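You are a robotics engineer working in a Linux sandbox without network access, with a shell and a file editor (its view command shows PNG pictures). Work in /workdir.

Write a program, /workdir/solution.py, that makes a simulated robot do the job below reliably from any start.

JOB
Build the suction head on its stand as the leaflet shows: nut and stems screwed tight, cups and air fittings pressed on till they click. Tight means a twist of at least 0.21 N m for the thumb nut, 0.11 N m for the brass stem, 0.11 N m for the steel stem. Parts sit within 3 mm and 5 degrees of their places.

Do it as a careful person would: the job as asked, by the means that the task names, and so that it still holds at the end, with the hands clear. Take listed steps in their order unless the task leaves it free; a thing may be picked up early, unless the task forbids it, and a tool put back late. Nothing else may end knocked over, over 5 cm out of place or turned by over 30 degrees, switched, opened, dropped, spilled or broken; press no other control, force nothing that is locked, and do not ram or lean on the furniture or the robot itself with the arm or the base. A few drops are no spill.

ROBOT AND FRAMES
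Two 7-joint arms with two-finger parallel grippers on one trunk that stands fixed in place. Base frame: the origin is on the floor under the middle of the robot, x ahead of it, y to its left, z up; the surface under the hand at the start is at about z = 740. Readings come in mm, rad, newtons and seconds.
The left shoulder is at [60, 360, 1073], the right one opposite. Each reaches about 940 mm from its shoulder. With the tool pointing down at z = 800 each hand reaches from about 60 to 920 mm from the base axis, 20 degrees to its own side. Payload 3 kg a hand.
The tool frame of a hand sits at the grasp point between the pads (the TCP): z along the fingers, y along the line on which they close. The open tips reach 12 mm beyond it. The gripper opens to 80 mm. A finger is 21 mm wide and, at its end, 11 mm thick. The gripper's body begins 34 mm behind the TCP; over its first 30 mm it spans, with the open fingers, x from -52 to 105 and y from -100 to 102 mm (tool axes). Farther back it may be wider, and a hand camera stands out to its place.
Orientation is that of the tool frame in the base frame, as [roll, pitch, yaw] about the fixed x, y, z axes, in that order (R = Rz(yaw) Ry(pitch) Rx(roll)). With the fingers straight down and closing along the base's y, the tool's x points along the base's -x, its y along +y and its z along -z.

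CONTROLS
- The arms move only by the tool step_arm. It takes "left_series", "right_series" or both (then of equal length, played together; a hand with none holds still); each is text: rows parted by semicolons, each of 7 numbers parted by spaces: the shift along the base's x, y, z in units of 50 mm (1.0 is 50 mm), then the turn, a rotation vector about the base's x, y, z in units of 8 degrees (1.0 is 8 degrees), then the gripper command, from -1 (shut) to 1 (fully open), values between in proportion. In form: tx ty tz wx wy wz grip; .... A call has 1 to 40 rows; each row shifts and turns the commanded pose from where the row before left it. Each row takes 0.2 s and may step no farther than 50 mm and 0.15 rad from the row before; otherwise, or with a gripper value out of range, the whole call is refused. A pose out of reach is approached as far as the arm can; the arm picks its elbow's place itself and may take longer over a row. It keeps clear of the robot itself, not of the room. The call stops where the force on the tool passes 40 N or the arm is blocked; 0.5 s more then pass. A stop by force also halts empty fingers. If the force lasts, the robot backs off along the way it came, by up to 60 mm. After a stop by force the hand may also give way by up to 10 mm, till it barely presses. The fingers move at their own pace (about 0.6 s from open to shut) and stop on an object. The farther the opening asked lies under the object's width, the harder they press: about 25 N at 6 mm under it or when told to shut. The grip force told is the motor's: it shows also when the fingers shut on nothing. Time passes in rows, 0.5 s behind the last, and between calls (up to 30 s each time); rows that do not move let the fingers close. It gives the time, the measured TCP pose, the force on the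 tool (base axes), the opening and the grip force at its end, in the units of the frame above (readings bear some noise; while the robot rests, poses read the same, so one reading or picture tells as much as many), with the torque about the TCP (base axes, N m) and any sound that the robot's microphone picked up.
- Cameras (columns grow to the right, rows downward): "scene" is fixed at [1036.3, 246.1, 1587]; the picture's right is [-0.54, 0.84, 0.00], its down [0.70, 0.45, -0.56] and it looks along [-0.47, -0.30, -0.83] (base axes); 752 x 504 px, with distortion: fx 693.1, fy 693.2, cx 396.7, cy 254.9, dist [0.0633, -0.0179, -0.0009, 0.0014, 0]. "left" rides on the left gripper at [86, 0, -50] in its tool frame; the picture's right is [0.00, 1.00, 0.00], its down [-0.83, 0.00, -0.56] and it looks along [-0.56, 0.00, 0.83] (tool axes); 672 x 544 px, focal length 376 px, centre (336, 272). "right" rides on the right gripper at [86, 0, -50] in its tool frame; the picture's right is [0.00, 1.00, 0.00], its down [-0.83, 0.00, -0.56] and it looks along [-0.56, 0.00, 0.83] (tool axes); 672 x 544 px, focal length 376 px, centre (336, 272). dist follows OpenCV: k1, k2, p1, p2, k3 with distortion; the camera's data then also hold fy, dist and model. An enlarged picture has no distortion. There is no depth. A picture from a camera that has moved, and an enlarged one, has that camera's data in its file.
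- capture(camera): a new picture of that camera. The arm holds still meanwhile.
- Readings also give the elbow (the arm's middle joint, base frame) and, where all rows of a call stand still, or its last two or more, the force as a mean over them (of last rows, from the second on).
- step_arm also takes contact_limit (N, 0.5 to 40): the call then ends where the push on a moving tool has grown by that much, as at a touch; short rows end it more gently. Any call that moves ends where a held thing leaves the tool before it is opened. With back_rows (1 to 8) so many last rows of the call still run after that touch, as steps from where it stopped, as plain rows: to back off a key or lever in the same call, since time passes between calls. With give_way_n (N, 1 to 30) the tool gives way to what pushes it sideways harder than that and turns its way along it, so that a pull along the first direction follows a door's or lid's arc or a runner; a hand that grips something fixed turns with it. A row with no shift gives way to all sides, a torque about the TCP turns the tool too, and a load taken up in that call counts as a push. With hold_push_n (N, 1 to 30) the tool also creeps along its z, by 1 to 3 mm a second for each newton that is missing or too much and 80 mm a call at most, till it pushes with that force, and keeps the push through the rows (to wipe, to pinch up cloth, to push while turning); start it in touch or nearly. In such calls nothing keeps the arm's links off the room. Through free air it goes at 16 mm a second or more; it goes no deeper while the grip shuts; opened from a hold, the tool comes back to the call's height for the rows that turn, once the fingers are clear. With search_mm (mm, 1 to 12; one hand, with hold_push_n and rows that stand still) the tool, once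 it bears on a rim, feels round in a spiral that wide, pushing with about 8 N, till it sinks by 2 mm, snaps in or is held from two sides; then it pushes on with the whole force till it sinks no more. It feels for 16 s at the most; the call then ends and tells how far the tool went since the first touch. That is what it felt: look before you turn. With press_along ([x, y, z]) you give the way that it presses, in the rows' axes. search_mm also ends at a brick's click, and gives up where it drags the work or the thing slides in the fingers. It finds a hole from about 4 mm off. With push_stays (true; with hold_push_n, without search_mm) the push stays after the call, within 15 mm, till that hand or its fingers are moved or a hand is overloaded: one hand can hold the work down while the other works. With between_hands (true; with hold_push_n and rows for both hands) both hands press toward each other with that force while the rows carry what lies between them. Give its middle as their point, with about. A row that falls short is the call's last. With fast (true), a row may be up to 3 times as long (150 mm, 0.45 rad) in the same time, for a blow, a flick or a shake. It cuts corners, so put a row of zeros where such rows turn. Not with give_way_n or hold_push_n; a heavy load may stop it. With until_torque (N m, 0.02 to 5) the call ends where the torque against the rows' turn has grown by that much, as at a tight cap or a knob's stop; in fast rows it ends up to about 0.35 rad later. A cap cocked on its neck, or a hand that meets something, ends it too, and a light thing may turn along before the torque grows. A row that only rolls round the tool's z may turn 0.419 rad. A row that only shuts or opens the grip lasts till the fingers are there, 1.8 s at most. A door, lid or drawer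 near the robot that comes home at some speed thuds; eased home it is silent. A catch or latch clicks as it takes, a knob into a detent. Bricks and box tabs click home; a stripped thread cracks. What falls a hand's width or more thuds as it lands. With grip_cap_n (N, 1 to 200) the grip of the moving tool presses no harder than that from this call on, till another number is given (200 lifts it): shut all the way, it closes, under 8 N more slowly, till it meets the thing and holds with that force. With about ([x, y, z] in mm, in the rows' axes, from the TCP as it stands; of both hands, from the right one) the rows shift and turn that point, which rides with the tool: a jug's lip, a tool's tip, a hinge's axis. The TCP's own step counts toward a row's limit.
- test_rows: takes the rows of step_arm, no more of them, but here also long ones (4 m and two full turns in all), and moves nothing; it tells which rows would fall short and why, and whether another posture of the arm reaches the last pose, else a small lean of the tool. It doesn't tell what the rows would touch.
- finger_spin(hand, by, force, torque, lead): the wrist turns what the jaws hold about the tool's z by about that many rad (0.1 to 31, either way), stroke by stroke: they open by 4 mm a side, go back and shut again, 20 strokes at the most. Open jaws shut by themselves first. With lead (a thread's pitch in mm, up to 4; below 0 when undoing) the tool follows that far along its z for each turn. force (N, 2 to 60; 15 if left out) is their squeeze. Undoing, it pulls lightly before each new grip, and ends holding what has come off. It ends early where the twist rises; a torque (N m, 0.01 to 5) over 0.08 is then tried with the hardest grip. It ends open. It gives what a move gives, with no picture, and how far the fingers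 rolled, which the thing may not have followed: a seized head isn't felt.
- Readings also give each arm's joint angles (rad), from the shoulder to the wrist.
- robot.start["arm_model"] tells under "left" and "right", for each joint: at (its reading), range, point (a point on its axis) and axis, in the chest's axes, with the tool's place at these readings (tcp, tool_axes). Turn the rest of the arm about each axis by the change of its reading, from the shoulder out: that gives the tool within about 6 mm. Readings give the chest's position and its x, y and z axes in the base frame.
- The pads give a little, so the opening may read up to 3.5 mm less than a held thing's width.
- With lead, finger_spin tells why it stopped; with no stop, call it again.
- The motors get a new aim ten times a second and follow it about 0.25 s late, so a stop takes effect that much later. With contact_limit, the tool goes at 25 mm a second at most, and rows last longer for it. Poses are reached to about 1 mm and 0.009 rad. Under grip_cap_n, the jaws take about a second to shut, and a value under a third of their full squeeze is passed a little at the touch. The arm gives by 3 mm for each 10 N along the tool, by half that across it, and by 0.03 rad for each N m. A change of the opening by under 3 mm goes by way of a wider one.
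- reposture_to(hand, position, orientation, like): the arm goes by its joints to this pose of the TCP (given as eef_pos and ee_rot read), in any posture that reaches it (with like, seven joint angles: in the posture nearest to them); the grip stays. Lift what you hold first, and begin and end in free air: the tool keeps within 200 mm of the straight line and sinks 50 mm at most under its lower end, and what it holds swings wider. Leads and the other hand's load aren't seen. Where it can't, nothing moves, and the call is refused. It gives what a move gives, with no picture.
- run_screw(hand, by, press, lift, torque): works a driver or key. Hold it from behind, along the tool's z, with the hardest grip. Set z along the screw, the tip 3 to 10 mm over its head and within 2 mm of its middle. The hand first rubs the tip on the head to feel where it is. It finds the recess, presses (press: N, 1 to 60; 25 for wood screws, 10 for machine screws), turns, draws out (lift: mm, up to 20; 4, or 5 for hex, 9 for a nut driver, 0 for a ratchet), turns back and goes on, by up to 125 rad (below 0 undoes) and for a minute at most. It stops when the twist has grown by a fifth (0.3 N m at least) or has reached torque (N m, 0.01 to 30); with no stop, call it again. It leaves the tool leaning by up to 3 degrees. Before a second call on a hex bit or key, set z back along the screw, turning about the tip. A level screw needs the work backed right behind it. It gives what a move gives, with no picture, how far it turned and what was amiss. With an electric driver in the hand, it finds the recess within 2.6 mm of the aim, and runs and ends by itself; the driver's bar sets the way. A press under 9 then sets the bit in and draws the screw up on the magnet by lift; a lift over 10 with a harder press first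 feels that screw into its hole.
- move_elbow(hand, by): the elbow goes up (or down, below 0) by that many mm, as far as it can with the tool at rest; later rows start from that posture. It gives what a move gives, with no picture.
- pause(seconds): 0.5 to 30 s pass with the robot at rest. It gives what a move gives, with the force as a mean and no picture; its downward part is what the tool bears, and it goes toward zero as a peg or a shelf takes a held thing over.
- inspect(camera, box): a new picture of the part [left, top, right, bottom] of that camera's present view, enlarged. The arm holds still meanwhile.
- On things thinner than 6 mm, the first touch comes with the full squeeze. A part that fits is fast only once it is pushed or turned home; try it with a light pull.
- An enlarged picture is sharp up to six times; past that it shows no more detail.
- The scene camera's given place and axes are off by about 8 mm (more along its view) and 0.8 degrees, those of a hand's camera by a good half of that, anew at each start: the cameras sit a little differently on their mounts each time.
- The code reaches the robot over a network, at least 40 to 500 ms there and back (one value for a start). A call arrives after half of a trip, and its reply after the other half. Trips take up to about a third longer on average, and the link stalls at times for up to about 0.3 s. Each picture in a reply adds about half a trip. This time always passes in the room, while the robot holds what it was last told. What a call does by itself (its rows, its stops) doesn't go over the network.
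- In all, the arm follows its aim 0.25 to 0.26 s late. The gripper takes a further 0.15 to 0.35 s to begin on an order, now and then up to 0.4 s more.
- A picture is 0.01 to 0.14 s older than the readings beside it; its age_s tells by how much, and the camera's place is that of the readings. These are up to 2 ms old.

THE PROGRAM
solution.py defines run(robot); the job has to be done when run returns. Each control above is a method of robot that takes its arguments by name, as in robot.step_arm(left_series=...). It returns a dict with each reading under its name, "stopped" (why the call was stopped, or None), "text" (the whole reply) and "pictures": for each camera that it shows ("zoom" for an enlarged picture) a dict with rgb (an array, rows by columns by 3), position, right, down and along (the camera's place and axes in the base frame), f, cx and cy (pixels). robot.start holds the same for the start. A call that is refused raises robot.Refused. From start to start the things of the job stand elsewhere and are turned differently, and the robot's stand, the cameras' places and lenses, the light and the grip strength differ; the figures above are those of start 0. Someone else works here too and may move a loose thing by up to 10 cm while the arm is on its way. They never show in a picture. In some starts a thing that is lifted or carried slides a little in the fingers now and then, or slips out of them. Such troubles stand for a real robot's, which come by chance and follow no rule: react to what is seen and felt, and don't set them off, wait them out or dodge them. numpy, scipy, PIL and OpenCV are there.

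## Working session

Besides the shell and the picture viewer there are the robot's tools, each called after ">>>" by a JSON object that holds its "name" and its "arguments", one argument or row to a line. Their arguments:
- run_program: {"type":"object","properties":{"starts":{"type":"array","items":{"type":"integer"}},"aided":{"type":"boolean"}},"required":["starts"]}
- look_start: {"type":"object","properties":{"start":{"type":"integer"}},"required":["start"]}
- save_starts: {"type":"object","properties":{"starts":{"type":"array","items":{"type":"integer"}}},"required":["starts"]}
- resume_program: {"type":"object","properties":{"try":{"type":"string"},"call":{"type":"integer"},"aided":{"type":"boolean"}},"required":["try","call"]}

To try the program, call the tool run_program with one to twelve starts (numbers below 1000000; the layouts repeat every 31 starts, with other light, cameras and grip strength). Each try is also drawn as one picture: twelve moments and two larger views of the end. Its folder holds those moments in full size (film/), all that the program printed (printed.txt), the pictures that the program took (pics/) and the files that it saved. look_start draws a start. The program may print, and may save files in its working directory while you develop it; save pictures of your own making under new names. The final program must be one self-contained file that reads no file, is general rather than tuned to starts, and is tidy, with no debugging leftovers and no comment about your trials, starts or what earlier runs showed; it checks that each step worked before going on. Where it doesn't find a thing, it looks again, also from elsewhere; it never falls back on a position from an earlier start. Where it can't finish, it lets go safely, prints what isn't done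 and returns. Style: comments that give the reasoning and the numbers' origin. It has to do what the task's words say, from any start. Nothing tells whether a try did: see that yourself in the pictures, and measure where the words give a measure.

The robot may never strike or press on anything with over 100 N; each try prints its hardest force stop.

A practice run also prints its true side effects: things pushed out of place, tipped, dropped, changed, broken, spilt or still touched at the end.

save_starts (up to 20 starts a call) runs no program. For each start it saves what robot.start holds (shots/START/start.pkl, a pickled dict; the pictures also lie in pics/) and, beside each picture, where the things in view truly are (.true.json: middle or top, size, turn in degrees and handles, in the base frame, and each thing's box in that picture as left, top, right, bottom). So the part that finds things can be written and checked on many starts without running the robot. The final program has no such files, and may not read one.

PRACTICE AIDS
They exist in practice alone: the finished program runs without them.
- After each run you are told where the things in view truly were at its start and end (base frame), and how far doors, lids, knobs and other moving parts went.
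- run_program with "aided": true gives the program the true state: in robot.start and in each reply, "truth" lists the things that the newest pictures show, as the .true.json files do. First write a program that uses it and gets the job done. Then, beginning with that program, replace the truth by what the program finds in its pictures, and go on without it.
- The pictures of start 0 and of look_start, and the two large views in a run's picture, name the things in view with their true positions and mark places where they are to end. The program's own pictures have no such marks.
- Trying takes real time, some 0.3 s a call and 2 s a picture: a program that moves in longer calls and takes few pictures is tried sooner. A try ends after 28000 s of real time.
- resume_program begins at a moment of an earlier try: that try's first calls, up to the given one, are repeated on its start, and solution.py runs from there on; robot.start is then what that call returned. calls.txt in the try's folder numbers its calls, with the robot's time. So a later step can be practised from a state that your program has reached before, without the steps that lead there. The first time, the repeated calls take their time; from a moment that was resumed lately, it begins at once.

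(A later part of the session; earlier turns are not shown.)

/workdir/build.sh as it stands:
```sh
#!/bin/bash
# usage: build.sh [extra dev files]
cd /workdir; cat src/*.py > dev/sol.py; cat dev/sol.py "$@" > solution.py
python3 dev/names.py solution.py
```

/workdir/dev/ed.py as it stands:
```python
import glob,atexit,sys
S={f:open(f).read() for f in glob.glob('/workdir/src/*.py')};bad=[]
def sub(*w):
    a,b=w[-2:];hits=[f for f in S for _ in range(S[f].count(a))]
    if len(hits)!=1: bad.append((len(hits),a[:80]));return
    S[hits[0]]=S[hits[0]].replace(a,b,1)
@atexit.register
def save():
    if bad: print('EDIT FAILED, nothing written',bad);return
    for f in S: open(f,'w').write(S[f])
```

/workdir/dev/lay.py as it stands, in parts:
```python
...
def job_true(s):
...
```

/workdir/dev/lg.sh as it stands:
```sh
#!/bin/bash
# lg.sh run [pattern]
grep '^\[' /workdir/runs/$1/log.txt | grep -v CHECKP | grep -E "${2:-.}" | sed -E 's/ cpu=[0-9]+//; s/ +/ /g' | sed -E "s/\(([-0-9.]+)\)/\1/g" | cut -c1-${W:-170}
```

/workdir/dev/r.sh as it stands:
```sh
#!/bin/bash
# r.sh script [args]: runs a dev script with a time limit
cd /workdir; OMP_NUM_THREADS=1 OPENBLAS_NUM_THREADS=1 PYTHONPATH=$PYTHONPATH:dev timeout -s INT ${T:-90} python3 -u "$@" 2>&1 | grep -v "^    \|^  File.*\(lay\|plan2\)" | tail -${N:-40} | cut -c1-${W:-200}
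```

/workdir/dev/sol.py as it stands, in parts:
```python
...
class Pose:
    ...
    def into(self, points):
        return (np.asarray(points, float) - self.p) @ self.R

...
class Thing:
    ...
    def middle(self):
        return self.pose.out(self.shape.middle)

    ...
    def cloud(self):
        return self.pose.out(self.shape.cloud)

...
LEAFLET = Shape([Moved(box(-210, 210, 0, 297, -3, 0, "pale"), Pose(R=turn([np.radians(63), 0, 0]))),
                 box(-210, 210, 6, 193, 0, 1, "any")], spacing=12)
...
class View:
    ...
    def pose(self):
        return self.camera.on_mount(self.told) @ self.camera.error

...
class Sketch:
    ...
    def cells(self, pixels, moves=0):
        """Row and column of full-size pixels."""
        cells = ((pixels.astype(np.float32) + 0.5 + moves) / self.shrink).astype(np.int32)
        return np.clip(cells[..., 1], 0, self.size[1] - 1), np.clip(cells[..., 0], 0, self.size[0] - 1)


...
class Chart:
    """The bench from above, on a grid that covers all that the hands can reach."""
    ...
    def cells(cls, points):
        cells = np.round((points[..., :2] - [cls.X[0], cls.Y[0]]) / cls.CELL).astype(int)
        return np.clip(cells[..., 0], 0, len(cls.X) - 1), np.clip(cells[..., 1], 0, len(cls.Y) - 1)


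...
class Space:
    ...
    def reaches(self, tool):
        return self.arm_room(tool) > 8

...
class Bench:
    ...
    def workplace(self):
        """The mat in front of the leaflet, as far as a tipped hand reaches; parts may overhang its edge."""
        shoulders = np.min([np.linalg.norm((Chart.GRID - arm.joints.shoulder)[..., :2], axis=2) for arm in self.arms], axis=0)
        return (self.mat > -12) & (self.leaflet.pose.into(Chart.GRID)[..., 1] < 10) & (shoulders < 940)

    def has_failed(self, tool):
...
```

```bash
cd /workdir; cat src/70_hands.py; cat dev/lay.py; cat dev/off.py
```

```text
# ---------------------------------------------------------------------------
# Taking, carrying and fitting the parts.
# ---------------------------------------------------------------------------

DOWN = [0, 0, -1]


class Hands:
    """The single moves of the job, each checked by sight and by feel."""

    def __init__(self, bench):
        self.bench = bench

    # Seeing.

    def sight(self, arm, part):
        """Finds a part again, close to where it is thought to be, from where the hand is. Tells how far off that was."""
        views, others = [arm.view(part.middle, 2.2 * part.shape.radius + 20)], self.bench.near(part)
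        if part.shape is ARM:
            views.append(arm.view(part.pose.p, 90))
        turning = 0.1 * bool(part.period or part.pose.tilt > 0.01)
        thing = Thing(part.shape, best_match(part.shape, [part.pose], square(6, 1.5), views, 2, others, True)[1])
        share = fit(thing, views, [3, 3, 0, 0, 0, turning], others=others)
        score = likeness(thing, NO_SHIFT, views, 1, others, True)[0]
        note("sight", part.name, thing.pose.p - part.pose.p, wrap(thing.pose.yaw - part.pose.yaw), share, score)
        # A sheen can take the colour from a part; then its edges have to fit all the better.
        if score < (0.3 if share > 0.8 else 0.6) * part.sure or share < 0.5:
            part.miss()
            raise Setback(f"the {part.name} isn't where it should be")
        off, part.pose = length(thing.middle - part.middle), thing.pose
        return off

    def check_hold(self, arm):
        """Measures how far the part has slid down between the fingers. One picture tells no depth,
        so the part is kept on the plumb line on which it was taken."""
        part = arm.load
        if part.shape is ARM:
            return self.check_long_hold(arm)
        if unit((arm.pose @ LENS).p - part.middle)[2] > 0.95:
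            return None  # from straight above, a slide doesn't show
        view = arm.view(part.middle - 8 * UP, min(110, 2.2 * part.shape.radius + 35))
        pose, slides, found = view.tool @ arm.hold, np.arange(-1.5, 48, 1.5), []
        scores = likeness(Thing(part.shape, pose), -slides[:, None] * UP, [view], 2, past_fingers=True)
        for slide in {0.0, slides[scores.argmax()]}:
            thing = Thing(part.shape, pose.raised(-slide))
            share = fit(thing, [view], [0.03, 0.03, 1.5, 0, 0, 0.03 * bool(part.period)])
            score = likeness(thing, NO_SHIFT, [view], 1, past_fingers=True)[0]
            note("hold", part.name, slide, thing.pose.p - pose.p, wrap(thing.pose.yaw - pose.yaw), share, score, arm.width)
            found.append((share * score * (0.8 if slide else 1), share, thing.pose))
        _, share, pose = max(found, key=lambda match: match[0])
        # A part that has slid has mostly tipped as well, and then its edges fit less well.
        if share > 0.45 or length(pose.p - part.pose.p) > 4:
            arm.hold = view.tool.inverse() @ pose
        if share < 0.3 or length(arm.hold.p - arm.taken.p) > 4:
            raise Setback(f"the {part.name} has slid in the fingers")

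    def check_long_hold(self, arm):
        """The tool arm is large enough for one picture to tell its whole pose. As it tapers, the pads
        meet it at two points only: it may pivot about them, or be squeezed out toward its hub."""
        view, best = arm.view(), (0.0, None)
        pose = view.tool @ arm.hold
        for slide, pivot in itertools.product((0, -5), (0, 0.08, -0.08, 0.16, -0.16)):
            thing = Thing(ARM, pose.turned(pose.R[:, 1] * pivot, view.tool.p + 8 * view.tool.axis).shifted(pose.R[:, 0] * slide))
            share = fit(thing, [view], [4, 1, 3, 0.01, 0.08, 0.02], (4, 3, 2, 1.2, 0.8, 0.5, 0.4), axes=pose.R)
            best = max(best, (share, thing.pose), key=lambda match: match[0])
            if share > 0.8:
                break
        note("hold arm", pose.into(best[1].p), turn_of(pose.R.T @ best[1].R) * 1000, best[0], slide, pivot, arm.width)
        if best[0] > 0.55:
            arm.hold = view.tool.inverse() @ best[1]
            arm.load.pose = arm.pose @ arm.hold
        slid = arm.hold.into([0, 0, 8]) - arm.taken.into([0, 0, 8])
        if best[0] < 0.55 or abs(slid[0]) > 9 or slid[2] > 5.5 or angle_between(arm.hold.axis, arm.taken.axis) > 0.2:
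            raise Setback("the tool arm has slid in the fingers")

    def measure_stud(self, arm, hover):
        """The tool arm in the hand hides the stud, so the hand steps to either side. Measured with
        the same camera as the tool arm, the stud shares its errors. Gives how far it is off."""
        bench, flange, views = self.bench, self.bench.parts[0], []
        for side in (-1, 1):
            if bench.go_if_free(arm, hover.shifted(hover.R[:, 1] * 48 * side)):
                views.append(arm.view(flange.pose.out(UP * 40), 80))
                views[-1].screens.append(Thing(ARM, arm.load.pose))
        thing = Thing(FLANGE, flange.pose)
        share = fit(thing, views, [2, 2, 2 * (len(views) > 1), 0, 0, 0.015], (3, 2, 1.2, 0.8, 0.5, 0.4), bench.near(flange))
        note("stud", flange.pose.into(thing.pose.p), wrap(thing.pose.yaw - flange.pose.yaw), share)
        return (thing.pose.p - flange.pose.p) * (share > 0.45)

    def measure_head(self, arm, spot):
        """Finds the flange on the stand; or the tool arm once it is on, and with it how far the head has swung.
        Gives how far it stands off the stand's middle."""
        bench, swings = self.bench, self.bench.parts[2].done
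        guide = bench.parts[2 * swings]
        views, others = [arm.view(spot, 85), arm.view()], bench.near(guide) + [arm.load] * bool(arm.load)
        poses = [bench.seat(guide).turned(UP * (swing - bench.swing)) for swing in np.arange(-5 * swings, 5 * swings + 1) / 100]
        # Where little of it shows, its colour may mislead; so its edges are also sought from where it was before.
        guesses = best_match(guide.shape, poses, square(1.5, 1.5), views, 1.5, others, True)[1], bench.seat(guide)
        share, thing = max(((fit(thing, views, [1, 1, 0, 0, 0, 0.015 * swings], others=others), thing)
                            for thing in (Thing(guide.shape, guess) for guess in guesses)), key=lambda match: match[0])
        off = thing.pose.p - bench.seat(guide).p
        note("head", off, bench.swing, wrap(thing.pose.yaw - bench.stand.pose.yaw), share)
        if share < 0.45 or length(off) > 2.5:
            return np.zeros(3)
        bench.swung(wrap(thing.pose.yaw - bench.stand.pose.yaw))
        return off

    # Going in among things, and out again.

    def approach(self, arm, tool, way, height):
        """From free air along a stance's way, to so high over the tool's pose. False if the hand met something."""
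        arm.hover, above = tool.p + way, tool.raised(way[2])
        return arm.follow(line(arm.pose, above, 8) + line(above, tool.raised(height), 10), contact_limit=6)

    def withdraw(self, arm):
        """Back the way it came: up, and then out."""
        if arm.hover is not None:
            above = arm.pose.raised(max(0.0, arm.hover[2] - arm.pose.p[2]))
            if not arm.follow(line(arm.pose, above, 12) + line(above, Pose(arm.hover, above.R), 12), contact_limit=15):
                raise Setback(f"the {arm.name} hand is caught")
            arm.hover = None

    def grasp(self, part, plan):
        """False if the part turns out to stand a little elsewhere, so that the plan has to be made anew."""
        arm, bench, (_, spin, opening, way) = plan.arm, self.bench, plan.take
        tool = plan.grip.tool(part.skewed(plan.skew), spin)
        bench.send(arm, tool, way, opening)
        # Should the part not show from here, the next plan comes from another side.
        bench.blocked.append(tool)
        off = self.sight(arm, part)
        bench.blocked.pop()
        if off > 2.5:
            return False
        pose = part.skewed(plan.skew)
        tool = plan.grip.tool(pose, spin)
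        if self.approach(arm, tool, way, 5):
            # On a thin part every millimetre of pad counts, so the fingertips feel for what it lies on.
            arm.lower(tool, -1.2 * plan.grip.thin, 2, contact_limit=3)
        if arm.pose.p[2] > tool.p[2] + 2.5:
            bench.blocked.append(tool)
            part.forget()
            raise Setback(f"the hand met something beside the {part.name}")
        # A part that doesn't stand may be caught on a slope, and the full squeeze would then shoot it away.
        for squeeze, most in ((5, 12), (200, 2.5))[part.pose.tilt < 0.01:]:
            arm.grip(0, squeeze)
            if arm.stopped:
                # A fingertip has caught on what the part lies on, and that has halted the fingers.
                arm.move(arm.pose.raised(1))
                arm.grip(0, squeeze)
            note("width", arm.width, plan.grip.width, arm.pose.p - tool.p, squeeze)
            # The pads give by up to 3.5 mm (task sheet).
            if not -4 < arm.width - plan.grip.width < most:
                part.forget()
                arm.grip(opening)
                raise Setback(f"the fingers didn't close on the {part.name} as they should")
        # Closing, the pads bring it to their middle and square to them.
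        hold, pads = arm.pose.inverse() @ pose, plan.grip.tool(Pose(), spin)
        centre = hold.out(pads.p)
        hold = hold.turned(turn_of(swing(hold.R @ pads.R[:, 1], [0, 1, 0])), centre).shifted(-centre * [0, 1, 0])
        arm.load, arm.hold, arm.taken, arm.plan, arm.origin = part, hold, hold, plan, pose
        arm.handled, part.examined = part, False
        return True

    def take(self, part, plan):
        if not self.grasp(part, plan):
            return False
        part.clicked = part.doubted = False
        self.withdraw(plan.arm)
        self.check_hold(plan.arm)
        return True

    def leaving(self, plan, goal):
        """The tool's pose that puts the part, as it is held now, at the goal."""
        return plan.turned(goal) @ plan.arm.hold.inverse()

    def let_go(self, arm, opening):
        arm.load = None
        arm.grip(opening)

    def put_down(self, part, plan):
        """Down till it touches the mat: that holds also if it hangs lower than was thought."""
        arm, tool = plan.arm, self.leaving(plan, plan.goal)
        self.bench.go_over(arm, tool, plan.leave.way)
        if self.approach(arm, tool, plan.leave.way, 5):
            arm.move(tool.raised(-4), 1.5, contact_limit=3)
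        note("put down", part.name, arm.pose.p - tool.p, arm.force, bool(arm.stopped))
        self.let_go(arm, plan.leave.opening)
        part.pose = plan.turned(plan.goal).shifted((arm.pose.p - tool.p) * [1, 1, 0])
        self.withdraw(arm)
        if plan.goal.tilt > 0.01:
            # On its side it settles and may roll, so it is looked for anew.
            part.forget()
        else:
            self.sight(arm, part)

    def shove(self, part, arm, tool, push, goal):
        self.bench.send(arm, tool, UP * HOVER, 0.0)
        if self.approach(arm, tool, UP * HOVER, 0):
            arm.move(tool.shifted(push), 4, contact_limit=8)
            note("shoved", arm.pose.p - tool.p, push, arm.force, arm.stopped)
            arm.move(arm.pose.shifted(-4 * unit(push)))
            arm.hover, part.pose = arm.pose.p + UP * HOVER, goal
        self.bench.blocked.append(tool)
        part.forget()
        self.withdraw(arm)

    # Fitting a part.

    def line_up(self, part, plan):
        """Brings the part over its seat, measures both once more, and gives the seat as this camera sees it."""
        arm, bench, off = plan.arm, self.bench, np.zeros(3)
        bench.go_over(arm, self.leaving(plan, bench.seat(part)), plan.leave.way)
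        if part.shape is ARM:
            off = self.measure_stud(arm, arm.pose)
            bench.go_over(arm, self.leaving(plan, bench.seat(part)), plan.leave.way)
        elif part.shape is not FLANGE:
            off = self.measure_head(arm, bench.seat(part).p + UP * part.entry)
        self.check_hold(arm)
        return bench.seat(part).shifted(off)

    def find_stud(self, part, plan, seat):
        """The least push on its hub makes the tool arm pivot in the fingers, so the stud can't be felt for.
        The hub is dipped onto it by 4.5 mm, and a picture tells whether it has stayed behind."""
        arm = plan.arm
        for _ in range(3):
            hub = arm.hold.p
            arm.lower(self.leaving(plan, seat), part.entry - 4.5, 2, contact_limit=5)
            note("dip", seat.into(part.pose.p), arm.scatter, bool(arm.stopped))
            self.check_hold(arm)
            if length(arm.hold.p - hub) < 1.2:
                return
            arm.move(self.leaving(plan, seat).raised(part.entry + 4), 4, contact_limit=6)
        raise Setback("the tool arm misses the stud")

    def enter(self, arm, part, tool):
        """Lowers the part till it bears. Where that is on a rim or a pin, it is felt round for the way in."""
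        def left():
            return 0.0 if part.clicked else arm.pose.p[2] - tool.p[2]

        arm.lower(tool, -2, 3, contact_limit=5)
        note("lower", part.name, arm.pose.p - tool.p, arm.force, bool(arm.stopped))
        for width in (3, 4, 6):
            # A stem that stands on the rim of its hole is only 2 mm short, and would fall once it is let go.
            if left() < part.driven + (0.9 if part.twist and width == 3 else 1.8) or left() > part.entry + 3.5:
                break
            if part.period and left() < part.entry - 4 or part.period and width > 3:
                # Its holes have to meet two pins: under a light push it is turned to and fro.
                hub = part.pose.p
                arm.follow([arm.pose.turned(UP * 0.07 * np.sin(a), hub) for a in np.arange(1, 17) * np.pi / 8],
                           hold_push_n=4, press_along=DOWN, give_way_n=4)
                note("wiggle", arm.pose.p - tool.p, arm.force, arm.stopped)
            if left() > part.driven + 1.8 or part.twist:
                arm.rest(5, hold_push_n=8, search_mm=width, press_along=DOWN)
                note("search", arm.pose.p - tool.p, arm.force, arm.stopped)
        if left() > part.driven + 1.8:
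            raise Setback(f"the {part.name} doesn't go in")

    def screw(self, arm, part, tool):
        """Spins it down, a minute at a time. The light grip for that may slip on a part that is home,
        so each time it is then tried with the hardest grip, for half as much twist again as is asked."""
        arm.load, wide = None, arm.width + 14
        for _ in range(6):
            # M8 has a pitch of 1.25 mm.
            arm.call("finger_spin", hand=arm.name, by=31, force=20, torque=1.5 * part.twist, lead=1.25)
            arm.order = arm.width
            note("spin", arm.pose.p - tool.p, arm.width, arm.text[arm.text.find("fingers rolled"):].replace("\n", " "))
            if "nothing" in (arm.stopped or ""):
                break
            arm.grip(wide)
            arm.unroll()
            # The strokes let the hand wander. It is put back, and never lower than where the part ends.
            start = Pose([*tool.p[:2], np.clip(arm.pose.p[2] - 1, tool.p[2], tool.p[2] + part.driven)], arm.pose.R)
            arm.move(start)
            arm.grip(0)
            arm.follow([arm.pose.turned(-UP * 0.04 * row) for row in range(1, 21)], until_torque=1.5 * part.twist)
            note("twist", arm.angles, arm.force, arm.width, wrap(arm.pose.yaw - start.yaw), arm.stopped)
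            tight = "torque" in (arm.stopped or "")
            arm.grip(wide)
            if tight:
                return
        part.forget()
        arm.grip(wide)
        raise Setback(f"the {part.name} doesn't get tight")

    def press(self, arm, part):
        """Harder and harder till it clicks. One that has clicked before and only looked high may stay silent."""
        for push in (12, 20, 30):
            if not part.clicked:
                arm.rest(5, hold_push_n=push, press_along=DOWN)
                note("press", push, part.pose.p - self.bench.seat(part).p, arm.force, arm.width, arm.stopped, part.clicked)
        part.clicked |= part.doubted
        if not part.clicked:
            raise Setback(f"the {part.name} doesn't click")

    def has_caught(self, arm):
        """Whether the load has caught at its seat, by a pull too light to lift the head (4.4 N with the nut on)."""
        part = arm.load
        off = part.pose.p - self.bench.seat(part).p
        if not (part.twist or part.clicks) or length(off[:2]) > 8 or off[2] > part.entry + 12 or part.clicked:
            return part.clicked
        arm.rest(5, hold_push_n=1, press_along=DOWN)
        if arm.move(arm.pose.raised(10), 1, contact_limit=4):
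            return False
        arm.rest(5, hold_push_n=2, press_along=DOWN)
        return True

    def fasten(self, part, plan, tool):
        arm, bench = plan.arm, self.bench
        self.enter(arm, part, tool)
        if part.twist:
            self.screw(arm, part, tool)
        elif part.clicks:
            self.press(arm, part)
        if not part.twist:
            self.let_go(arm, plan.leave.opening)
        part.pose, part.done, arm.failures = bench.seat(part), True, 0
        self.withdraw(arm)
        if part.clicks and not part.clicked:
            part.forget()
            raise Setback(f"the {part.name} has come loose again")
        if not part.clicks:
            self.measure_head(arm, part.pose.p + UP * part.entry)
            self.sight(arm, part)
            part.pose = bench.seat(part)

    def mount(self, part, plan):
        checkpoint(self, "holding " + part.name)
        arm, seat = plan.arm, self.line_up(part, plan)
        tool = self.leaving(plan, seat)
        if not self.approach(arm, tool, plan.leave.way, part.entry + 4) and length((arm.pose.p - tool.p)[:2]) > 4:
            self.bench.blocked.append(tool)
            raise Setback(f"the hand met something beside the {part.name}'s seat")
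        if part.shape is ARM:
            self.find_stud(part, plan, seat)
        self.fasten(part, plan, self.leaving(plan, seat))

    def centre(self, plan, beyond):
        """Shuts the fingers round the outer cup where that should be, which swings the head there.
        As the pads and the arm give a little, they may aim beyond, by a share of what is amiss."""
        arm, cup, (_, spin, opening, way) = plan.arm, self.bench.parts[8], plan.take
        self.bench.send(arm, plan.grip.tool(cup.pose, spin), way, opening)
        self.measure_head(arm, cup.pose.p - 50 * UP)
        if abs(self.bench.swing) < 0.007:
            return True
        tool = plan.grip.tool(self.bench.stand.pose @ upright([0, 0, 0], -beyond * self.bench.swing) @ cup.seat, spin)
        if self.approach(arm, tool, way, 4) and arm.lower(tool, 0, 2, contact_limit=6):
            arm.grip(0)
            note("centred", arm.pose.p - tool.p, arm.force, arm.width)
            arm.grip(opening)
        self.withdraw(arm)
        return False


# dry jobs from the saved truth
from plan2 import *
import json
from t6 import truth_of
def first_state(run): return sorted(glob.glob(f'runs/{run}/state_*.pkl'),key=lambda f:int(f.split('_')[-1][:-4]))[0]
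def stand_of(s,start):
    c=Camera();pic=start['pictures']['scene'];v=View(pic,c);c.cast=mat_colour(v.rgb)
    st=find_stand([v],740);p=st.pose
    C=[upright([x,y,740],np.pi) for x in(585,635,685,735) for y in(-50,0,50,100)]+[upright([625.4+35.35*(a+b),130.7+35.35*(b-a),740],-2.356) for a in(-2,-1,0,1,2) for b in(-1,0,1)]
    q=min(C,key=lambda q:length(q.p-p.p)+100*abs(wrap(q.yaw-p.yaw)));return q,length(q.p-p.p)
def job_true(s):
    ref=offline(first_state('024_start5')).bench
    r=Rb();r.start=pickle.load(open(f'shots/{s}/start.pkl','rb'));j=Job(r);b=j.bench
    q,off=stand_of(s,r.start);b.stand=Thing(STAND,q);b.tray=Thing(TRAY,q@TRAY_ON_BENCH);T=truth_of(s)
    cells=Chart.cells((ref.stand.pose@q.inverse()).out(Chart.GRID));b.mat=ref.mat[cells];b.bare=ref.bare[cells]
    L0=upright([788,-182,740],np.radians(-132)).inverse()@ref.leaflet.pose;t=T['leaflet'][0]
    b.leaflet=Thing(LEAFLET,upright([*t['centre'][:2],740],np.radians(t["yaw"]))@L0@Pose([0,-float(os.environ.get("M",0)),0]))
    b.arms[0].camera.known=True
    for k,p in enumerate(b.parts):
        L=T.get(p.name.replace('inner ','').replace('outer ',''),[])
        if len(L)<=(k==10): print('missing',p.name);p.pose=p.resting(q.out([300,60,0]),0);continue
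        t=L[k==10];tilt=np.radians(t['tilt']) if t['tilt']>5 else 0.
        p.pose=p.resting(np.r_[t['centre'][:2],max(740,t['foot_top_z'][0]) if not tilt or t['foot_top_z'][0]>742 else 740],np.radians(t['yaw']+(90 if tilt or k==1 else 0)),tilt)
    return j,off
if __name__=='__main__':
  for s in sys.argv[1:]:
    j,off=job_true(int(s));out=[]
    def note(*w):
        if w[0]=='aside': out.append(w[1]+('✗' if not w[3] else f'({w[3][0][0]}{w[3][1]:.0f}{" skew" if w[3][6] else ""})'))
        elif w[0]=='shove': out.append('SHOVE '+w[1]+('✗' if not w[2] else ''))
        elif w[0]=='SETBACK': out.append('SETBACK')
        elif w[0]=='plan' and w[2] and w[2][1]>3.5 and 'outer' not in w[1]: out.append(f'[{w[1]} {w[2][1]}]')
    sol.note=note
    import io,contextlib;f=io.StringIO()
    with contextlib.redirect_stdout(f): dry(j)
    import re;out=[re.sub(r"^(.*)$",r"\1",k)+("x%d"%n if n>1 else "") for k,n in ((k,len(list(g))) for k,g in itertools.groupby(out))]
    print(s,j.bench.stand.pose.p[:2].round(),round(off),', '.join(out),f.getvalue().split()[-1],'' if 'centre' in f.getvalue() else 'NOCENTRE',flush=True)
from util import *
import os,sol
os.chdir('/tmp');exec(open('/workdir/dev/harness.py').read(),vars(sol));os.chdir('/workdir')
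sol.note=lambda *w:print(*[f'{x:.3f}' if isinstance(x,(float,np.floating)) else x for x in w]);sol.checkpoint=lambda *a:None
np.set_printoptions(precision=2,suppress=True,linewidth=200)
class Rb:
    Refused=Exception
def offline(path):
    r=Rb();r.start=pickle.load(open(path,'rb'))['start'];os.chdir('/tmp');j=sol.restore(r,'/workdir/'+path,True);os.chdir('/workdir');return j
from pics import picture_of
def views(run,calls,cam,width=80):
    V=[]
    for c in calls:
        v=View(pic(picture_of(run,c)),cam);v.screens=fingers(v.tool,width);V.append(v)
    return V
```

```bash
cd /workdir; ls shots | tr '\n' ' '; cat > dev/f13.py <<'E'
from lay import *
for s in range(31):
    try: j,off=job_true(s)
    except Exception as e: print(s,e);continue
    b=j.bench;W=b.workplace();o=[]
    for p in b.parts:
        q=b.leaflet.pose.into(p.middle);d=ndimage.distance_transform_edt(W)[Chart.cells(p.middle)]*Chart.CELL
        if d<25: o.append(f'{p.name} L{q[:2].round()} at{p.middle[:2].round()} d{d:.0f} mat{b.mat[Chart.cells(p.middle)]:.0f}')
    print(s,b.leaflet.pose.p[:2].round(),round(np.degrees(b.leaflet.pose.yaw)),'; '.join(o))
print(LEAFLET.cloud.min(0),LEAFLET.cloud.max(0))
E
N=50 W=260 dev/r.sh f13.py
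```

```text
0 1 10 11 12 13 14 15 16 17 18 19 2 20 21 22 23 24 25 26 27 28 29 3 30 4 5 6 7 8 9 
python3.13: can't open file '/workdir/f13.py': [Errno 2] No such file or directory
```

```bash
cd /workdir; cat src/35_search.py src/36_fixtures.py src/37_finder.py
```

```text
def fit_with_camera(thing, views, freedom, camera, others=()):
    """A camera may be off by more than the thing's edges lie apart, so the fit is begun from several sides."""
    first, best = thing.pose, (0.0, thing.pose, Pose())
    for shift in ((0, 0, 0), (7, 0, 0), (-7, 0, 0), (0, 7, 0), (0, -7, 0), (0, 0, 7), (0, 0, -7)):
        thing.pose, camera.error = first, Pose(shift)
        share = fit(thing, views, freedom, (10, 7, 5, 3, 2, 1.5, 1), others, [camera])
        best = max(best, (share, thing.pose, camera.error), key=lambda match: match[0])
        if share > 0.8:
            break
    share, thing.pose, camera.error = best
    return share


def ramp(value, zero, one):
    return np.clip((value - zero) / (one - zero), 0, 1)


def mat_colour(rgb):
    """The mat's colour in a picture, or None if little of it shows. It is the one large green area."""
    a, b = np.log((rgb[..., 0] + 4) / (rgb[..., 1] + 4)), np.log((rgb[..., 2] + 4) / (rgb[..., 1] + 4))
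    green = (a + b < -0.27) & (a < -0.05) & (b < 0.08) & (a > -0.55) & (rgb[..., 1] > 40)
    return np.median(rgb[green], axis=0) if green.mean() > 0.05 else None


class Sketch:
    """A picture made smaller and turned into evidence, from 0 to 1, for edges and for colours."""

    WAYS = 8

    def __init__(self, view, shrink):
        self.shrink = shrink
        rgb = cv2.resize(view.rgb, None, fx=1 / shrink, fy=1 / shrink, interpolation=cv2.INTER_AREA)
        self.size = np.array(rgb.shape[1::-1])
        light = cv2.blur(rgb.mean(2), (3, 3))[..., None] + 30
        dx, dy = (cv2.Sobel(rgb, cv2.CV_32F, *order) / (4 * light) for order in ((1, 0), (0, 1)))
        slopes = np.array([np.linalg.norm(dx * np.cos(a) + dy * np.sin(a), axis=2)
                           for a in np.arange(self.WAYS) * np.pi / self.WAYS], np.float32)
        slopes /= slopes + 0.12
        # An edge that crosses the model's edge speaks against it.
        self.edges = (slopes - 0.6 * np.roll(slopes, self.WAYS // 2, 0)).astype(np.float16)
        self.busy = slopes.max(0)
        # Beside white, the mat has 0.78 of the red and 0.915 of the blue: that undoes the colour cast.
        plain = (rgb / view.camera.cast * [0.78, 1, 0.915] + 0.05).astype(np.float32)
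        a, b = np.log(plain[..., 0] / plain[..., 1]), np.log(plain[..., 2] / plain[..., 1])
        light, yellowness = plain.mean(2), -b / np.maximum(a, 0.05)
        neutral = ramp(a, -0.19, -0.1) * ramp(a, 0.3, 0.18) * ramp(np.abs(b), 0.35, 0.22)
        self.colours = {
            "mat": ramp(a, -0.1, -0.17) * ramp(b, 0.1, 0.02) * ramp(b, -0.35, -0.25),
            "blue": ramp(b - a, 0.4, 0.65) * ramp(b, 0.05, 0.2),
            "red": ramp(a, 0.2, 0.45) * ramp(yellowness, 0.4, 0.2),
            "orange": ramp(a, 0.15, 0.3) * ramp(yellowness, 0.12, 0.3) * ramp(yellowness, 2.2, 1.5),
            "brass": ramp(b, -0.25, -0.45) * ramp(yellowness, 1.4, 2.2),
            "black": np.maximum(neutral * ramp(light, 0.85, 0.5), ramp(light, 0.36, 0.24) * ramp(a, 0.4, 0.2)),
            "slate": neutral * ramp(light, 1.3, 1.0) * ramp(light, 0.25, 0.4),
            "steel": neutral * ramp(light, 0.1, 0.3),
            "grey": neutral * ramp(light, 0.65, 0.9),
            "pale": neutral * ramp(light, 0.8, 1.1)}
        self.colours = {name: (255 * evidence).astype(np.uint8) for name, evidence in self.colours.items()}
        self.open = np.ones(rgb.shape[:2], np.uint8)
        for screen in view.screens:
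            hull = cv2.convexHull((view.pixels(screen.cloud) / shrink).astype(np.int32))
            cv2.fillConvexPoly(self.open, hull, 0)

    def colour(self, name):
        return self.colours[name] / np.float32(255)

    def cells(self, pixels, moves=0):
        """Row and column of full-size pixels."""
        cells = ((pixels.astype(np.float32) + 0.5 + moves) / self.shrink).astype(np.int32)
        return np.clip(cells[..., 1], 0, self.size[1] - 1), np.clip(cells[..., 0], 0, self.size[0] - 1)


def sketch(view, point, step):
    """The view's sketch in which a pixel is about two thirds of a search step (mm) at the point."""
    grade = max(0, round(2 * np.log2(view.scale(point) * step / 1.5)))
    if grade not in view.sketches:
        view.sketches[grade] = Sketch(view, 2 ** (grade / 2))
    return view.sketches[grade]


def likeness(thing, shifts, views, step, others=(), past_fingers=False):
    """How much the views look like the thing, shifted by each of the shifts: 0 to about 0.8.
    Views in which a finger covers the place are left out, unless it is looked for between the fingers."""
    total, count = np.zeros(len(shifts)), np.zeros(len(shifts))
    for view in views:
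        spots, eye = view.pixels(thing.middle + shifts), view.pose.p
        seen = view.holds(spots, min(8, thing.shape.radius) * view.scale(thing.middle))
        drawn = sketch(view, thing.middle, step)
        if not past_fingers:
            seen &= drawn.open[drawn.cells(spots)] > 0
        if not seen.any():
            continue
        moves = (spots[seen] - view.pixels(thing.middle))[:, None].astype(np.float32)
        points, tangents, faces, colours = thing.shape.look(thing.pose.into(eye))
        points, tangents, faces = thing.pose.out(points), tangents @ thing.pose.R.T, thing.pose.out(faces)
        covers = [*others, *view.screens * past_fingers]
        edge, face = (in_sight(some, eye, covers) & view.holds(view.pixels(some)) for some in (points, faces))
        face &= colours != "any"
        if edge.sum() < 10:
            continue
        normals = view.normals(points[edge], tangents[edge])
        ways = np.round(np.arctan2(normals[:, 1], normals[:, 0]) * Sketch.WAYS / np.pi).astype(int) % Sketch.WAYS
        edges = drawn.edges[(ways, *drawn.cells(view.pixels(points[edge]), moves))].mean(1, dtype=np.float32)
        paint = sum(drawn.colours[colour][drawn.cells(view.pixels(faces[face & (colours == colour)]), moves)].sum(1)
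                    for colour in set(colours[face])) / max(255 * face.sum(), 1)
        # Edges alone are everywhere, so they count in full only where the colour is right too.
        weight = min(1, 0.1 + 1.5 * edge.mean())
        total[seen] += weight * (np.maximum(edges, 0) * (0.3 + 0.7 * paint) + 0.2 * paint)
        count[seen] += weight
    return total / (count + 0.2)


def square(reach, step):
    """Level shifts on a grid."""
    line = np.arange(-round(reach / step), round(reach / step) + 1) * step
    return np.array([(x, y, 0.0) for x in line for y in line])


def best_match(shape, poses, shifts, views, step, others=(), past_fingers=False):
    """The best of all poses with all shifts, as (likeness, pose)."""
    best = (-1.0, None)
    for pose in poses:
        scores = likeness(Thing(shape, pose), shifts, views, step, others, past_fingers)
        if scores.max() > best[0]:
            best = (float(scores.max()), pose.shifted(shifts[scores.argmax()]))
    return best


class Chart:
    """The bench from above, on a grid that covers all that the hands can reach."""

    CELL = 2.0
    X, Y = np.arange(200, 1060, CELL), np.arange(-620, 620, CELL)
    GRID = np.stack(np.meshgrid(X, Y, [0.0], indexing="ij"), -1)[:, :, 0]

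    @classmethod
    def layers(cls, views, colour, height):
        """For each view, the evidence for a colour at that height; masked where the view doesn't show the place."""
        layers = []
        for view in views:
            drawn = sketch(view, view.pose.out([0, 0, view.pose.p[2] - height]), 2.5)
            lens = np.array([[view.f, 0, view.centre[0]], [0, view.f, view.centre[1]], [0, 0, drawn.shrink]])
            corner = view.pose.into([cls.X[0], cls.Y[0], height])
            mapping = lens @ np.column_stack([view.pose.R[1] * cls.CELL, view.pose.R[0] * cls.CELL, corner])
            shown, evidence = (cv2.warpPerspective(image, mapping, (len(cls.Y), len(cls.X)),
                                                   flags=cv2.INTER_LINEAR | cv2.WARP_INVERSE_MAP)
                               for image in (drawn.open, drawn.colour(colour)))
            layers.append(np.ma.masked_array(evidence, shown == 0))
        return np.ma.array(layers)

    @classmethod
    def colour(cls, views, colour, height):
        """What lies at that height shows in every view; a thing at another height in some only."""
        layers = cls.layers(views, colour, height)
        return (layers.mean(0) + layers.min(0)).filled(0) / 2

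    @classmethod
    def peaks(cls, chart, size, least, most):
        """The middles of patches of about that size that stand out from their surroundings, best first."""
        smooth = np.subtract(*(share * cv2.GaussianBlur(chart.astype(np.float32), (0, 0), spread * size / cls.CELL)
                               for share, spread in ((1, 0.3), (0.7, 0.8))))
        tops = np.argwhere((smooth >= ndimage.maximum_filter(smooth, max(3, round(size / cls.CELL)))) & (smooth > least))
        tops = tops[np.argsort(-smooth[tuple(tops.T)])]
        spots = []
        for top in tops:
            if len(spots) < most and all(length(cls.GRID[tuple(top)] - spot) > size / 2 for spot in spots):
                spots.append(cls.GRID[tuple(top)])
        return spots

    @classmethod
    def cells(cls, points):
        cells = np.round((points[..., :2] - [cls.X[0], cls.Y[0]]) / cls.CELL).astype(int)
        return np.clip(cells[..., 0], 0, len(cls.X) - 1), np.clip(cells[..., 1], 0, len(cls.Y) - 1)


def mat_outline(views, table):
    """Chart of the distance (mm) inside the mat's edge; below 0 outside it. The mat is convex."""
    mat = ndimage.binary_opening(Chart.layers(views, "mat", table).max(0).filled(0) > 0.6, iterations=3)
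    labels, _ = ndimage.label(mat)
    cells = np.argwhere(np.bincount(labels[mat]).argmax() == labels)
    inside = cv2.fillConvexPoly(np.zeros(mat.shape, np.uint8), cv2.convexHull(cells[:, ::-1].astype(np.int32)), 1)
    return (ndimage.distance_transform_edt(inside) - ndimage.distance_transform_edt(1 - inside)) * Chart.CELL


def best_yaw(chart, spot, points, yaws):
    """The yaw at which a shape's points, set at the spot, cover most of what the chart shows."""
    return max(yaws, key=lambda yaw: chart[Chart.cells(upright(spot, yaw).out(points))].mean())


def find_stand(views, table):
    """The stand is known by its orange seat, 64 mm across; the dark plate gives its yaw."""
    plate, best = Chart.colour(views, "slate", table + 10), (0.15, None)
    for spot in Chart.peaks(Chart.colour(views, "orange", table + SEAT_TOP), 60, 0.1, 3):
        yaw = best_yaw(plate, spot, STAND.points[STAND.colours == "slate"], np.radians(np.arange(0, 360, 3)))
        poses = [upright(spot + UP * table, yaw + more) for more in np.radians([-4, 0, 4])]
        best = max(best, best_match(STAND, poses, square(20, 4), views, 5), key=lambda match: match[0])
    return Thing(STAND, best[1]) if best[1] else None


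def find_leaflet(views, stand):
    """The pose, facing the stand, at which the board is pale just inside its edge and not just outside."""
    def frame(border):
        corners = [(-210 - border, -border, 0), (210 + border, -border, 0),
                   (210 + border, 297 + border, 0), (-210 - border, 297 + border, 0)]
        points = np.concatenate([segment(a, b, 36)[0] for a, b in zip(corners, corners[1:] + corners[:1])])
        return LEAFLET.solids[0].pose.out(points)

    points = np.concatenate([frame(-14), frame(-70), frame(14)])
    signs = np.r_[np.ones(len(points) - len(frame(14))), -np.ones(len(frame(14)))]
    spots = Chart.GRID[::10, ::10].reshape(-1, 3) + UP * stand.pose.p[2]
    papers = []
    for view in views:
        drawn = sketch(view, stand.middle, 8)
        paper = cv2.blur(drawn.colour("pale"), (3, 3)) * (0.4 + 2 * cv2.blur(drawn.busy, (15, 15)))
        papers.append((view, drawn, (paper - 0.4 * drawn.colour("mat") - 0.3) * drawn.open))
    best = (0.0, None)
    for yaw in np.radians(np.arange(0, 360, 6)):
        facing = spots[unit(stand.middle - spots) @ level(yaw - np.pi / 2) > 0.6]
        scores = np.zeros(len(facing))
        for view, drawn, paper in papers:
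            pixels = view.pixels(facing[:, None] + upright([0, 0, 0], yaw).out(points))
            scores += (paper[drawn.cells(pixels)] * view.holds(pixels)) @ signs
        if len(scores) and scores.max() > best[0]:
            best = (scores.max(), upright(facing[scores.argmax()], yaw))
    return Thing(LEAFLET, best[1]) if best[1] else None


def heights_of(things, table):
    """Chart of the height above the table of what a part could lie on; pins and the like are left out."""
    chart = np.zeros(Chart.GRID.shape[:2], np.float32)
    for thing in things:
        cloud, cells = thing.cloud, Chart.cells(thing.cloud)
        np.maximum.at(chart, cells, cloud[:, 2] - table)
    return ndimage.grey_opening(ndimage.grey_closing(chart, 5), 5)


def footprint(things, margin=0):
    """Chart of what the things cover, seen from above, with a margin round them."""
    chart = np.zeros(Chart.GRID.shape[:2], np.uint8)
    for thing in things:
        hull = cv2.convexHull(np.column_stack(Chart.cells(thing.cloud)[::-1]).astype(np.int32))
        cv2.fillConvexPoly(chart, hull, 1)
        cv2.polylines(chart, [hull], True, 1, 1 + round(2 * margin / Chart.CELL))
    return chart > 0


class Finder:
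    """Looks for parts in a set of views, within a region of the chart, among the things known already."""

    def __init__(self, views, known, table, region):
        self.views, self.table = views, table
        self.known = [thing for thing in known if thing.shape is not LEAFLET]
        self.floor = heights_of(self.known, table)
        self.bare = ndimage.maximum_filter(self.floor, 3) < 2
        # Nothing reaches down into the stand's plate or the tray.
        self.ground = ndimage.minimum_filter(heights_of([thing for thing in known if thing.shape in (STAND, TRAY)], table), 5)
        self.ground = self.ground.clip(0, 9.6)
        self.region = region
        self.clear = ndimage.binary_erosion(region, iterations=8) & (ndimage.maximum_filter(self.floor, 7) < 2)

    def chart(self, colour, height):
        """A colour's evidence at a height above the mat, or above the plate, arm or tray (10 to 16 mm up)."""
        low, high = (Chart.colour(self.views, colour, self.table + height + more) for more in (0, 12))
        return np.where(self.floor < 5, low, high) * self.region * (self.floor < 19)

    def spots(self, part, lying):
        """Likely places: patches of its colour on the bare mat and on the fixtures, and whatever isn't mat."""
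        colour, height, size = part.cue
        patch = self.chart(colour, 8 if lying else height)
        # Other things on the bench have such colours too, but mostly in larger patches.
        patch -= 0.7 * ndimage.grey_opening(patch, round(1.8 * size / Chart.CELL))
        odd = 1 - Chart.layers(self.views, "mat", self.table + 8).max(0).filled(1)
        spots = []
        for chart, most in ((patch * self.bare, 6), (odd * self.clear, 4), (patch * ~self.bare, 4)):
            spots += [spot for spot in Chart.peaks(chart, size, 0.03, most) if all(length(spot - s) > 8 for s in spots)]
        return [spot + UP * self.table for spot in spots]

    def fixtures(self, height=2):
        """Spots all over what stands so high or higher, where a part may not stand out by its colour."""
        near = (ndimage.maximum_filter(self.floor, 9) > height) & self.region
        return Chart.GRID[::12, ::12][near[::12, ::12]] + UP * self.table

    def arm_poses(self, spot):
        """The tool arm is long: first its pale patch is matched on the chart."""
        chart = self.chart("pale", 10) * self.bare
        outline = ARM.solids[0].lines[0][::4] - ARM.middle
        points = np.concatenate([outline * [0.95, 0.75, 0], outline * [1.06, 1.35, 0]])
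        signs, middles, best = np.repeat([1, -0.7], len(outline)), spot + square(80, 5), (-np.inf, None)
        for yaw in np.radians(np.arange(0, 360, 5)):
            near = middles[np.abs((middles - spot) @ level(yaw + np.pi / 2)) < 12]
            scores = chart[Chart.cells(near[:, None] + points @ turn(UP * yaw).T)] @ signs
            if scores.max() > best[0]:
                best = (scores.max(), upright(near[scores.argmax()], yaw))
        return [best[1] @ upright([0, 0, 0], more) @ Pose(-ARM.middle * [1, 1, 0]) for more in (-0.04, 0, 0.04)]

    def match(self, part, poses, spot, reach, highest=19):
        """The best of the poses round a spot, on any of the surfaces there up to the highest."""
        under = np.unique(np.round(self.floor[Chart.cells(spot + square(reach, 6))] / 8) * 8)
        shifts = np.concatenate([square(reach, 3) + UP * z for z in {0, 8 * (highest > 19), *under[under < highest]}])
        score, pose = best_match(part.shape, poses, shifts, self.views, 3.5)
        if score < 0.2:
            return 0.0, None
        thing, leaning = Thing(part.shape, pose), 0.15 * (pose.tilt > 0.1)
        near = [other for other in self.known if other.gap(thing.cloud) < 25]
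        fit(thing, self.views, [3, 3, 2, leaning, leaning, 0.2], (3, 2, 1.2), near)
        if not self.possible(thing, near):
            return 0.0, None
        # What looked like the part there before and then wasn't has to look more like it each time.
        doubt = 0.8 ** sum(length(place - thing.middle) < 12 for place in part.misses)
        return doubt * float(likeness(thing, np.zeros((1, 3)), self.views, 2, near)[0]), thing.pose

    def possible(self, thing, near):
        """It neither floats (a washer's height is allowed for, as that may be unseen yet) nor is sunk in anything."""
        cloud = thing.cloud
        heights = cloud[:, 2] - self.table - self.ground[Chart.cells(cloud)]
        gaps = np.min([heights] + [other.distance(cloud) for other in near], axis=0)
        twin = any(isinstance(other, Part) and length(other.middle - thing.middle) < 9 for other in near)
        return -4.2 < gaps.min() < 10 and np.mean(gaps < -3) < 0.05 and not twin and self.region[Chart.cells(thing.middle)]

    def trials(self, part):
        """From the usual to the rare: the likeness that makes a trial needless, poses, a spot and how far round it."""
        for spot in self.spots(part, False):
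            yield part.sure, self.arm_poses(spot) if part.shape is ARM else part.poses(spot, [0]), spot, 12
        lying = self.spots(part, True) if len(part.topples) else []
        for spot in lying:
            yield part.sure, part.poses(spot, part.topples), spot, 18
        for spot in self.fixtures() if part.shape is not ARM else []:
            yield 0.85 * part.sure, part.poses(spot, [0]), spot, 12
        # Propped on an edge, a part may have any tilt.
        for spot in lying:
            yield 0.85 * part.sure, part.poses(spot, np.radians([35, 110, 145])), spot, 12
        # One that fell may also lie on top of the head, or beneath its arm.
        for spot in self.fixtures(19) if part.last_place is not None and part.shape is not ARM else []:
            yield 0.85 * part.sure, part.poses(spot, [0, *part.topples]), spot, 12, 85

    def search(self, part):
        """The likeliest pose, as (likeness, pose)."""
        best = (0.0, None)
        for enough, *trial in self.trials(part):
            if best[0] > enough:
                break
            best = max(best, self.match(part, *trial), key=lambda match: match[0])
        return best
```

```bash
cd /workdir; cat dev/r.sh; N=50 W=260 dev/r.sh dev/f13.py
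```

```text
#!/bin/bash
# r.sh script [args]: runs a dev script with a time limit
cd /workdir; OMP_NUM_THREADS=1 OPENBLAS_NUM_THREADS=1 PYTHONPATH=$PYTHONPATH:dev timeout -s INT ${T:-90} python3 -u "$@" 2>&1 | grep -v "^    \|^  File.*\(lay\|plan2\)" | tail -${N:-40} | cut -c1-${W:-200}
0 [ 590. -239.] 177 spacer L[  26. -389.] at[587. 151.] d22 mat11
1 [ 585. -262.] -169 
2 [ 583. -265.] -176 inner air fitting L[ 198. -268.] at[368. -10.] d0 mat-16
3 [ 568. -229.] 178 brass stem L[ 228. -113.] at[ 345. -106.] d23 mat11
4 [ 537. -262.] 178 orange cup L[ 249. -191.] at[297. -60.] d24 mat14
missing outer air fitting
5 [ 719. -121.] -132 
6 [ 509. -236.] -179 inner air fitting L[ 218. -100.] at[ 290. -138.] d20 mat7
7 [ 530. -279.] -168 washer L[-333. -379.] at[780. 160.] d12 mat2
8 [ 787. -103.] -139 
9 [ 598. -323.] 166 outer air fitting L[271.  44.] at[ 325. -298.] d0 mat44
10 [ 557. -299.] 170 orange cup L[ 288. -125.] at[ 296. -124.] d25 mat14
11 [ 544. -298.] 176 
12 [ 813. -218.] -130 outer air fitting L[ 206. -264.] at[ 479. -204.] d24 mat13
13 [ 740. -104.] -138 
14 [ 660. -366.] -179 
15 [ 759. -122.] -127 
16 [766. -66.] -141 washer L[  22. -401.] at[498. 233.] d11 mat-2
17 [ 515. -325.] -172 
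18 [ 546. -272.] 174 
19 [ 834. -195.] -135 
20 [ 552. -309.] -172 
21 [ 823. -184.] -135 
22 [ 583. -319.] -176 
23 [ 743. -113.] -128 
24 [ 519. -267.] -178 
25 [785. -97.] -142 
26 [ 562. -266.] -171 
27 [ 563. -285.] 179 
28 [ 597. -249.] 176 
29 [ 548. -250.] -170 
30 [ 627. -261.] 171 
[-210.      0.     -1.36] [210.   193.   264.63]
```

```bash
cd /workdir; ls shots/2 shots/2/pics 2>/dev/null; python3 - <<'E'
from PIL import Image
import glob
ims=[Image.open(glob.glob(f'shots/{s}/**/*scene.png',recursive=True)[0]) for s in (2,9)]
W=Image.new('RGB',(752*2,504))
for i,m in enumerate(ims): W.paste(m,(752*i,0))
W.save('v/a.png')
E
```

```text
shots/2:
pics
start.pkl

shots/2/pics:
000_left.json
000_left.png
000_left.true.json
000_right.json
000_right.png
000_right.true.json
000_scene.json
000_scene.png
000_scene.true.json
```

View /workdir/v/a.png

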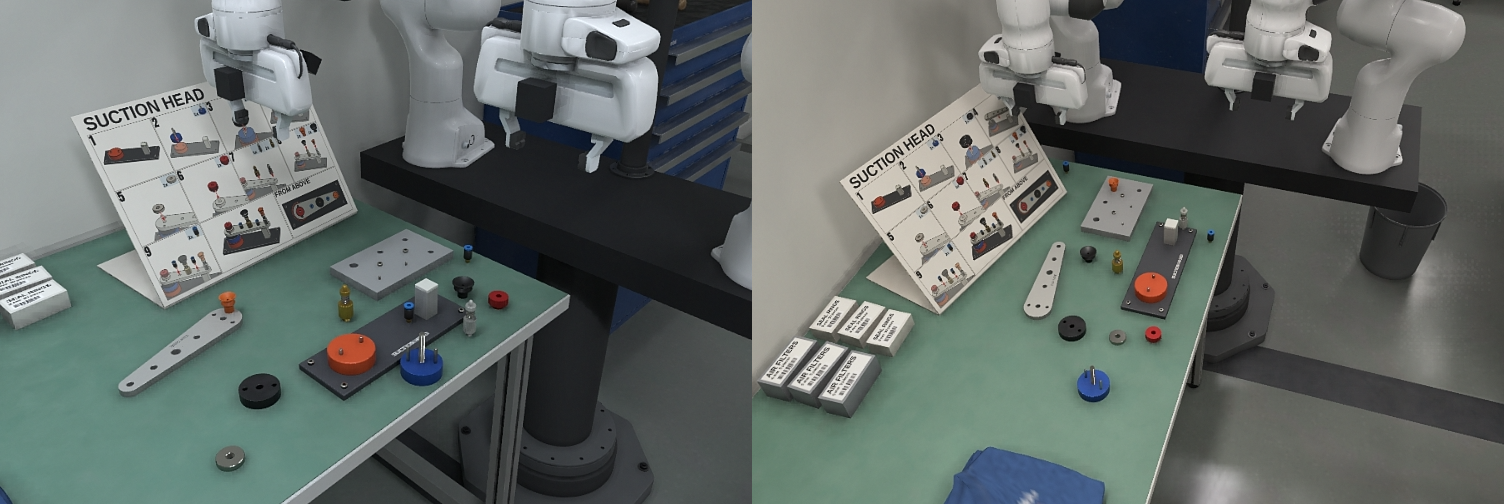

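```bash
cd /workdir/dev; cat > e.py <<'E'
from ed import *
sub('''        """The mat in front of the leaflet, as far as a tipped hand reaches; parts may overhang its edge."""
''','''        """The mat in front of the leaflet and beside its end near the robot, as far as a tipped hand reaches.
        Parts may overhang the mat's edge."""
''')
sub('''        return (self.mat > -12) & (self.leaflet.pose.into(Chart.GRID)[..., 1] < 10) & (shoulders < 940)
''','''        along, behind, _ = np.moveaxis(self.leaflet.pose.into(Chart.GRID), 2, 0)
        beside = along * np.sign(self.leaflet.pose.into(np.zeros(3))[0]) > 215
        return (self.mat > -12) & (behind < np.where(beside, 130, 10)) & (shoulders < 940)
''')
E
python3 e.py; cd ..; ./build.sh dev/harness.py; T=300 dev/r.sh dev/lay.py 9; dev/lg.sh 038_start103 "aside\|SETBACK\|plan\|shove" | head -30; cat dev/plan2.py
```

```text
Traceback (most recent call last):
  File "/workdir/dev/sol.py", line 2525, in assemble
  File "/workdir/dev/sol.py", line 2492, in centre
  File "/workdir/dev/sol.py", line 2492, in <genexpr>
TypeError: dry.<locals>.<lambda>() takes 1 positional argument but 2 were given
# dry run of the decisions on true layouts
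from off import *
from t6 import truth_of,setup
def job_for(run):
    s=int(run.split('start')[1]);r=Rb();r.start=pickle.load(open(f'shots/{s%31}/start.pkl','rb'))
    j=Job(r);b=j.bench;V,known,b.table=setup(run);b.stand,b.tray,b.leaflet=known;b.mat=mat_outline(V,b.table);b.arms[0].camera.known=True
    f='dev/cache_parts_'+os.path.basename(run)+'.pkl'
    if os.path.exists(f):
        for p,q in zip(b.parts,pickle.load(open(f,'rb'))): p.pose=q
    n=sol.note;sol.note=lambda *w:0;b.survey(V,b.workplace());sol.note=n;pickle.dump([p.pose for p in b.parts],open(f,'wb'))
    return j
def dry(j):
    b=j.bench;H=j.hands
    def take(part,plan): b.working=plan.arm;plan.arm.camera.known=True;return True
    def put(part,plan): part.pose=plan.turned(plan.goal)
    def mount(part,plan): part.pose=b.seat(part);part.done=True
    def ex(part): part.examined=True
    def seek(part): print('SEEK',part.name);part.pose=b.seat(part);part.done=True
    H.take,H.put_down,H.mount,H.withdraw,b.examine,b.seek,H.centre,j.inspect=take,put,mount,lambda *a:0,ex,seek,lambda p:print('centre',p.arm.name,p.grip.local.axis,p.take) or True,lambda:0
    b.look_round=lambda *a:0
    def shove(part,arm,tool,push,goal): part.pose=goal
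    H.shove=shove
    t=time.time();j.assemble();print(f'{time.time()-t:.1f}s')
if __name__=='__main__':
  for run in sys.argv[1:]:
    print(run);dry(job_for(run))
```

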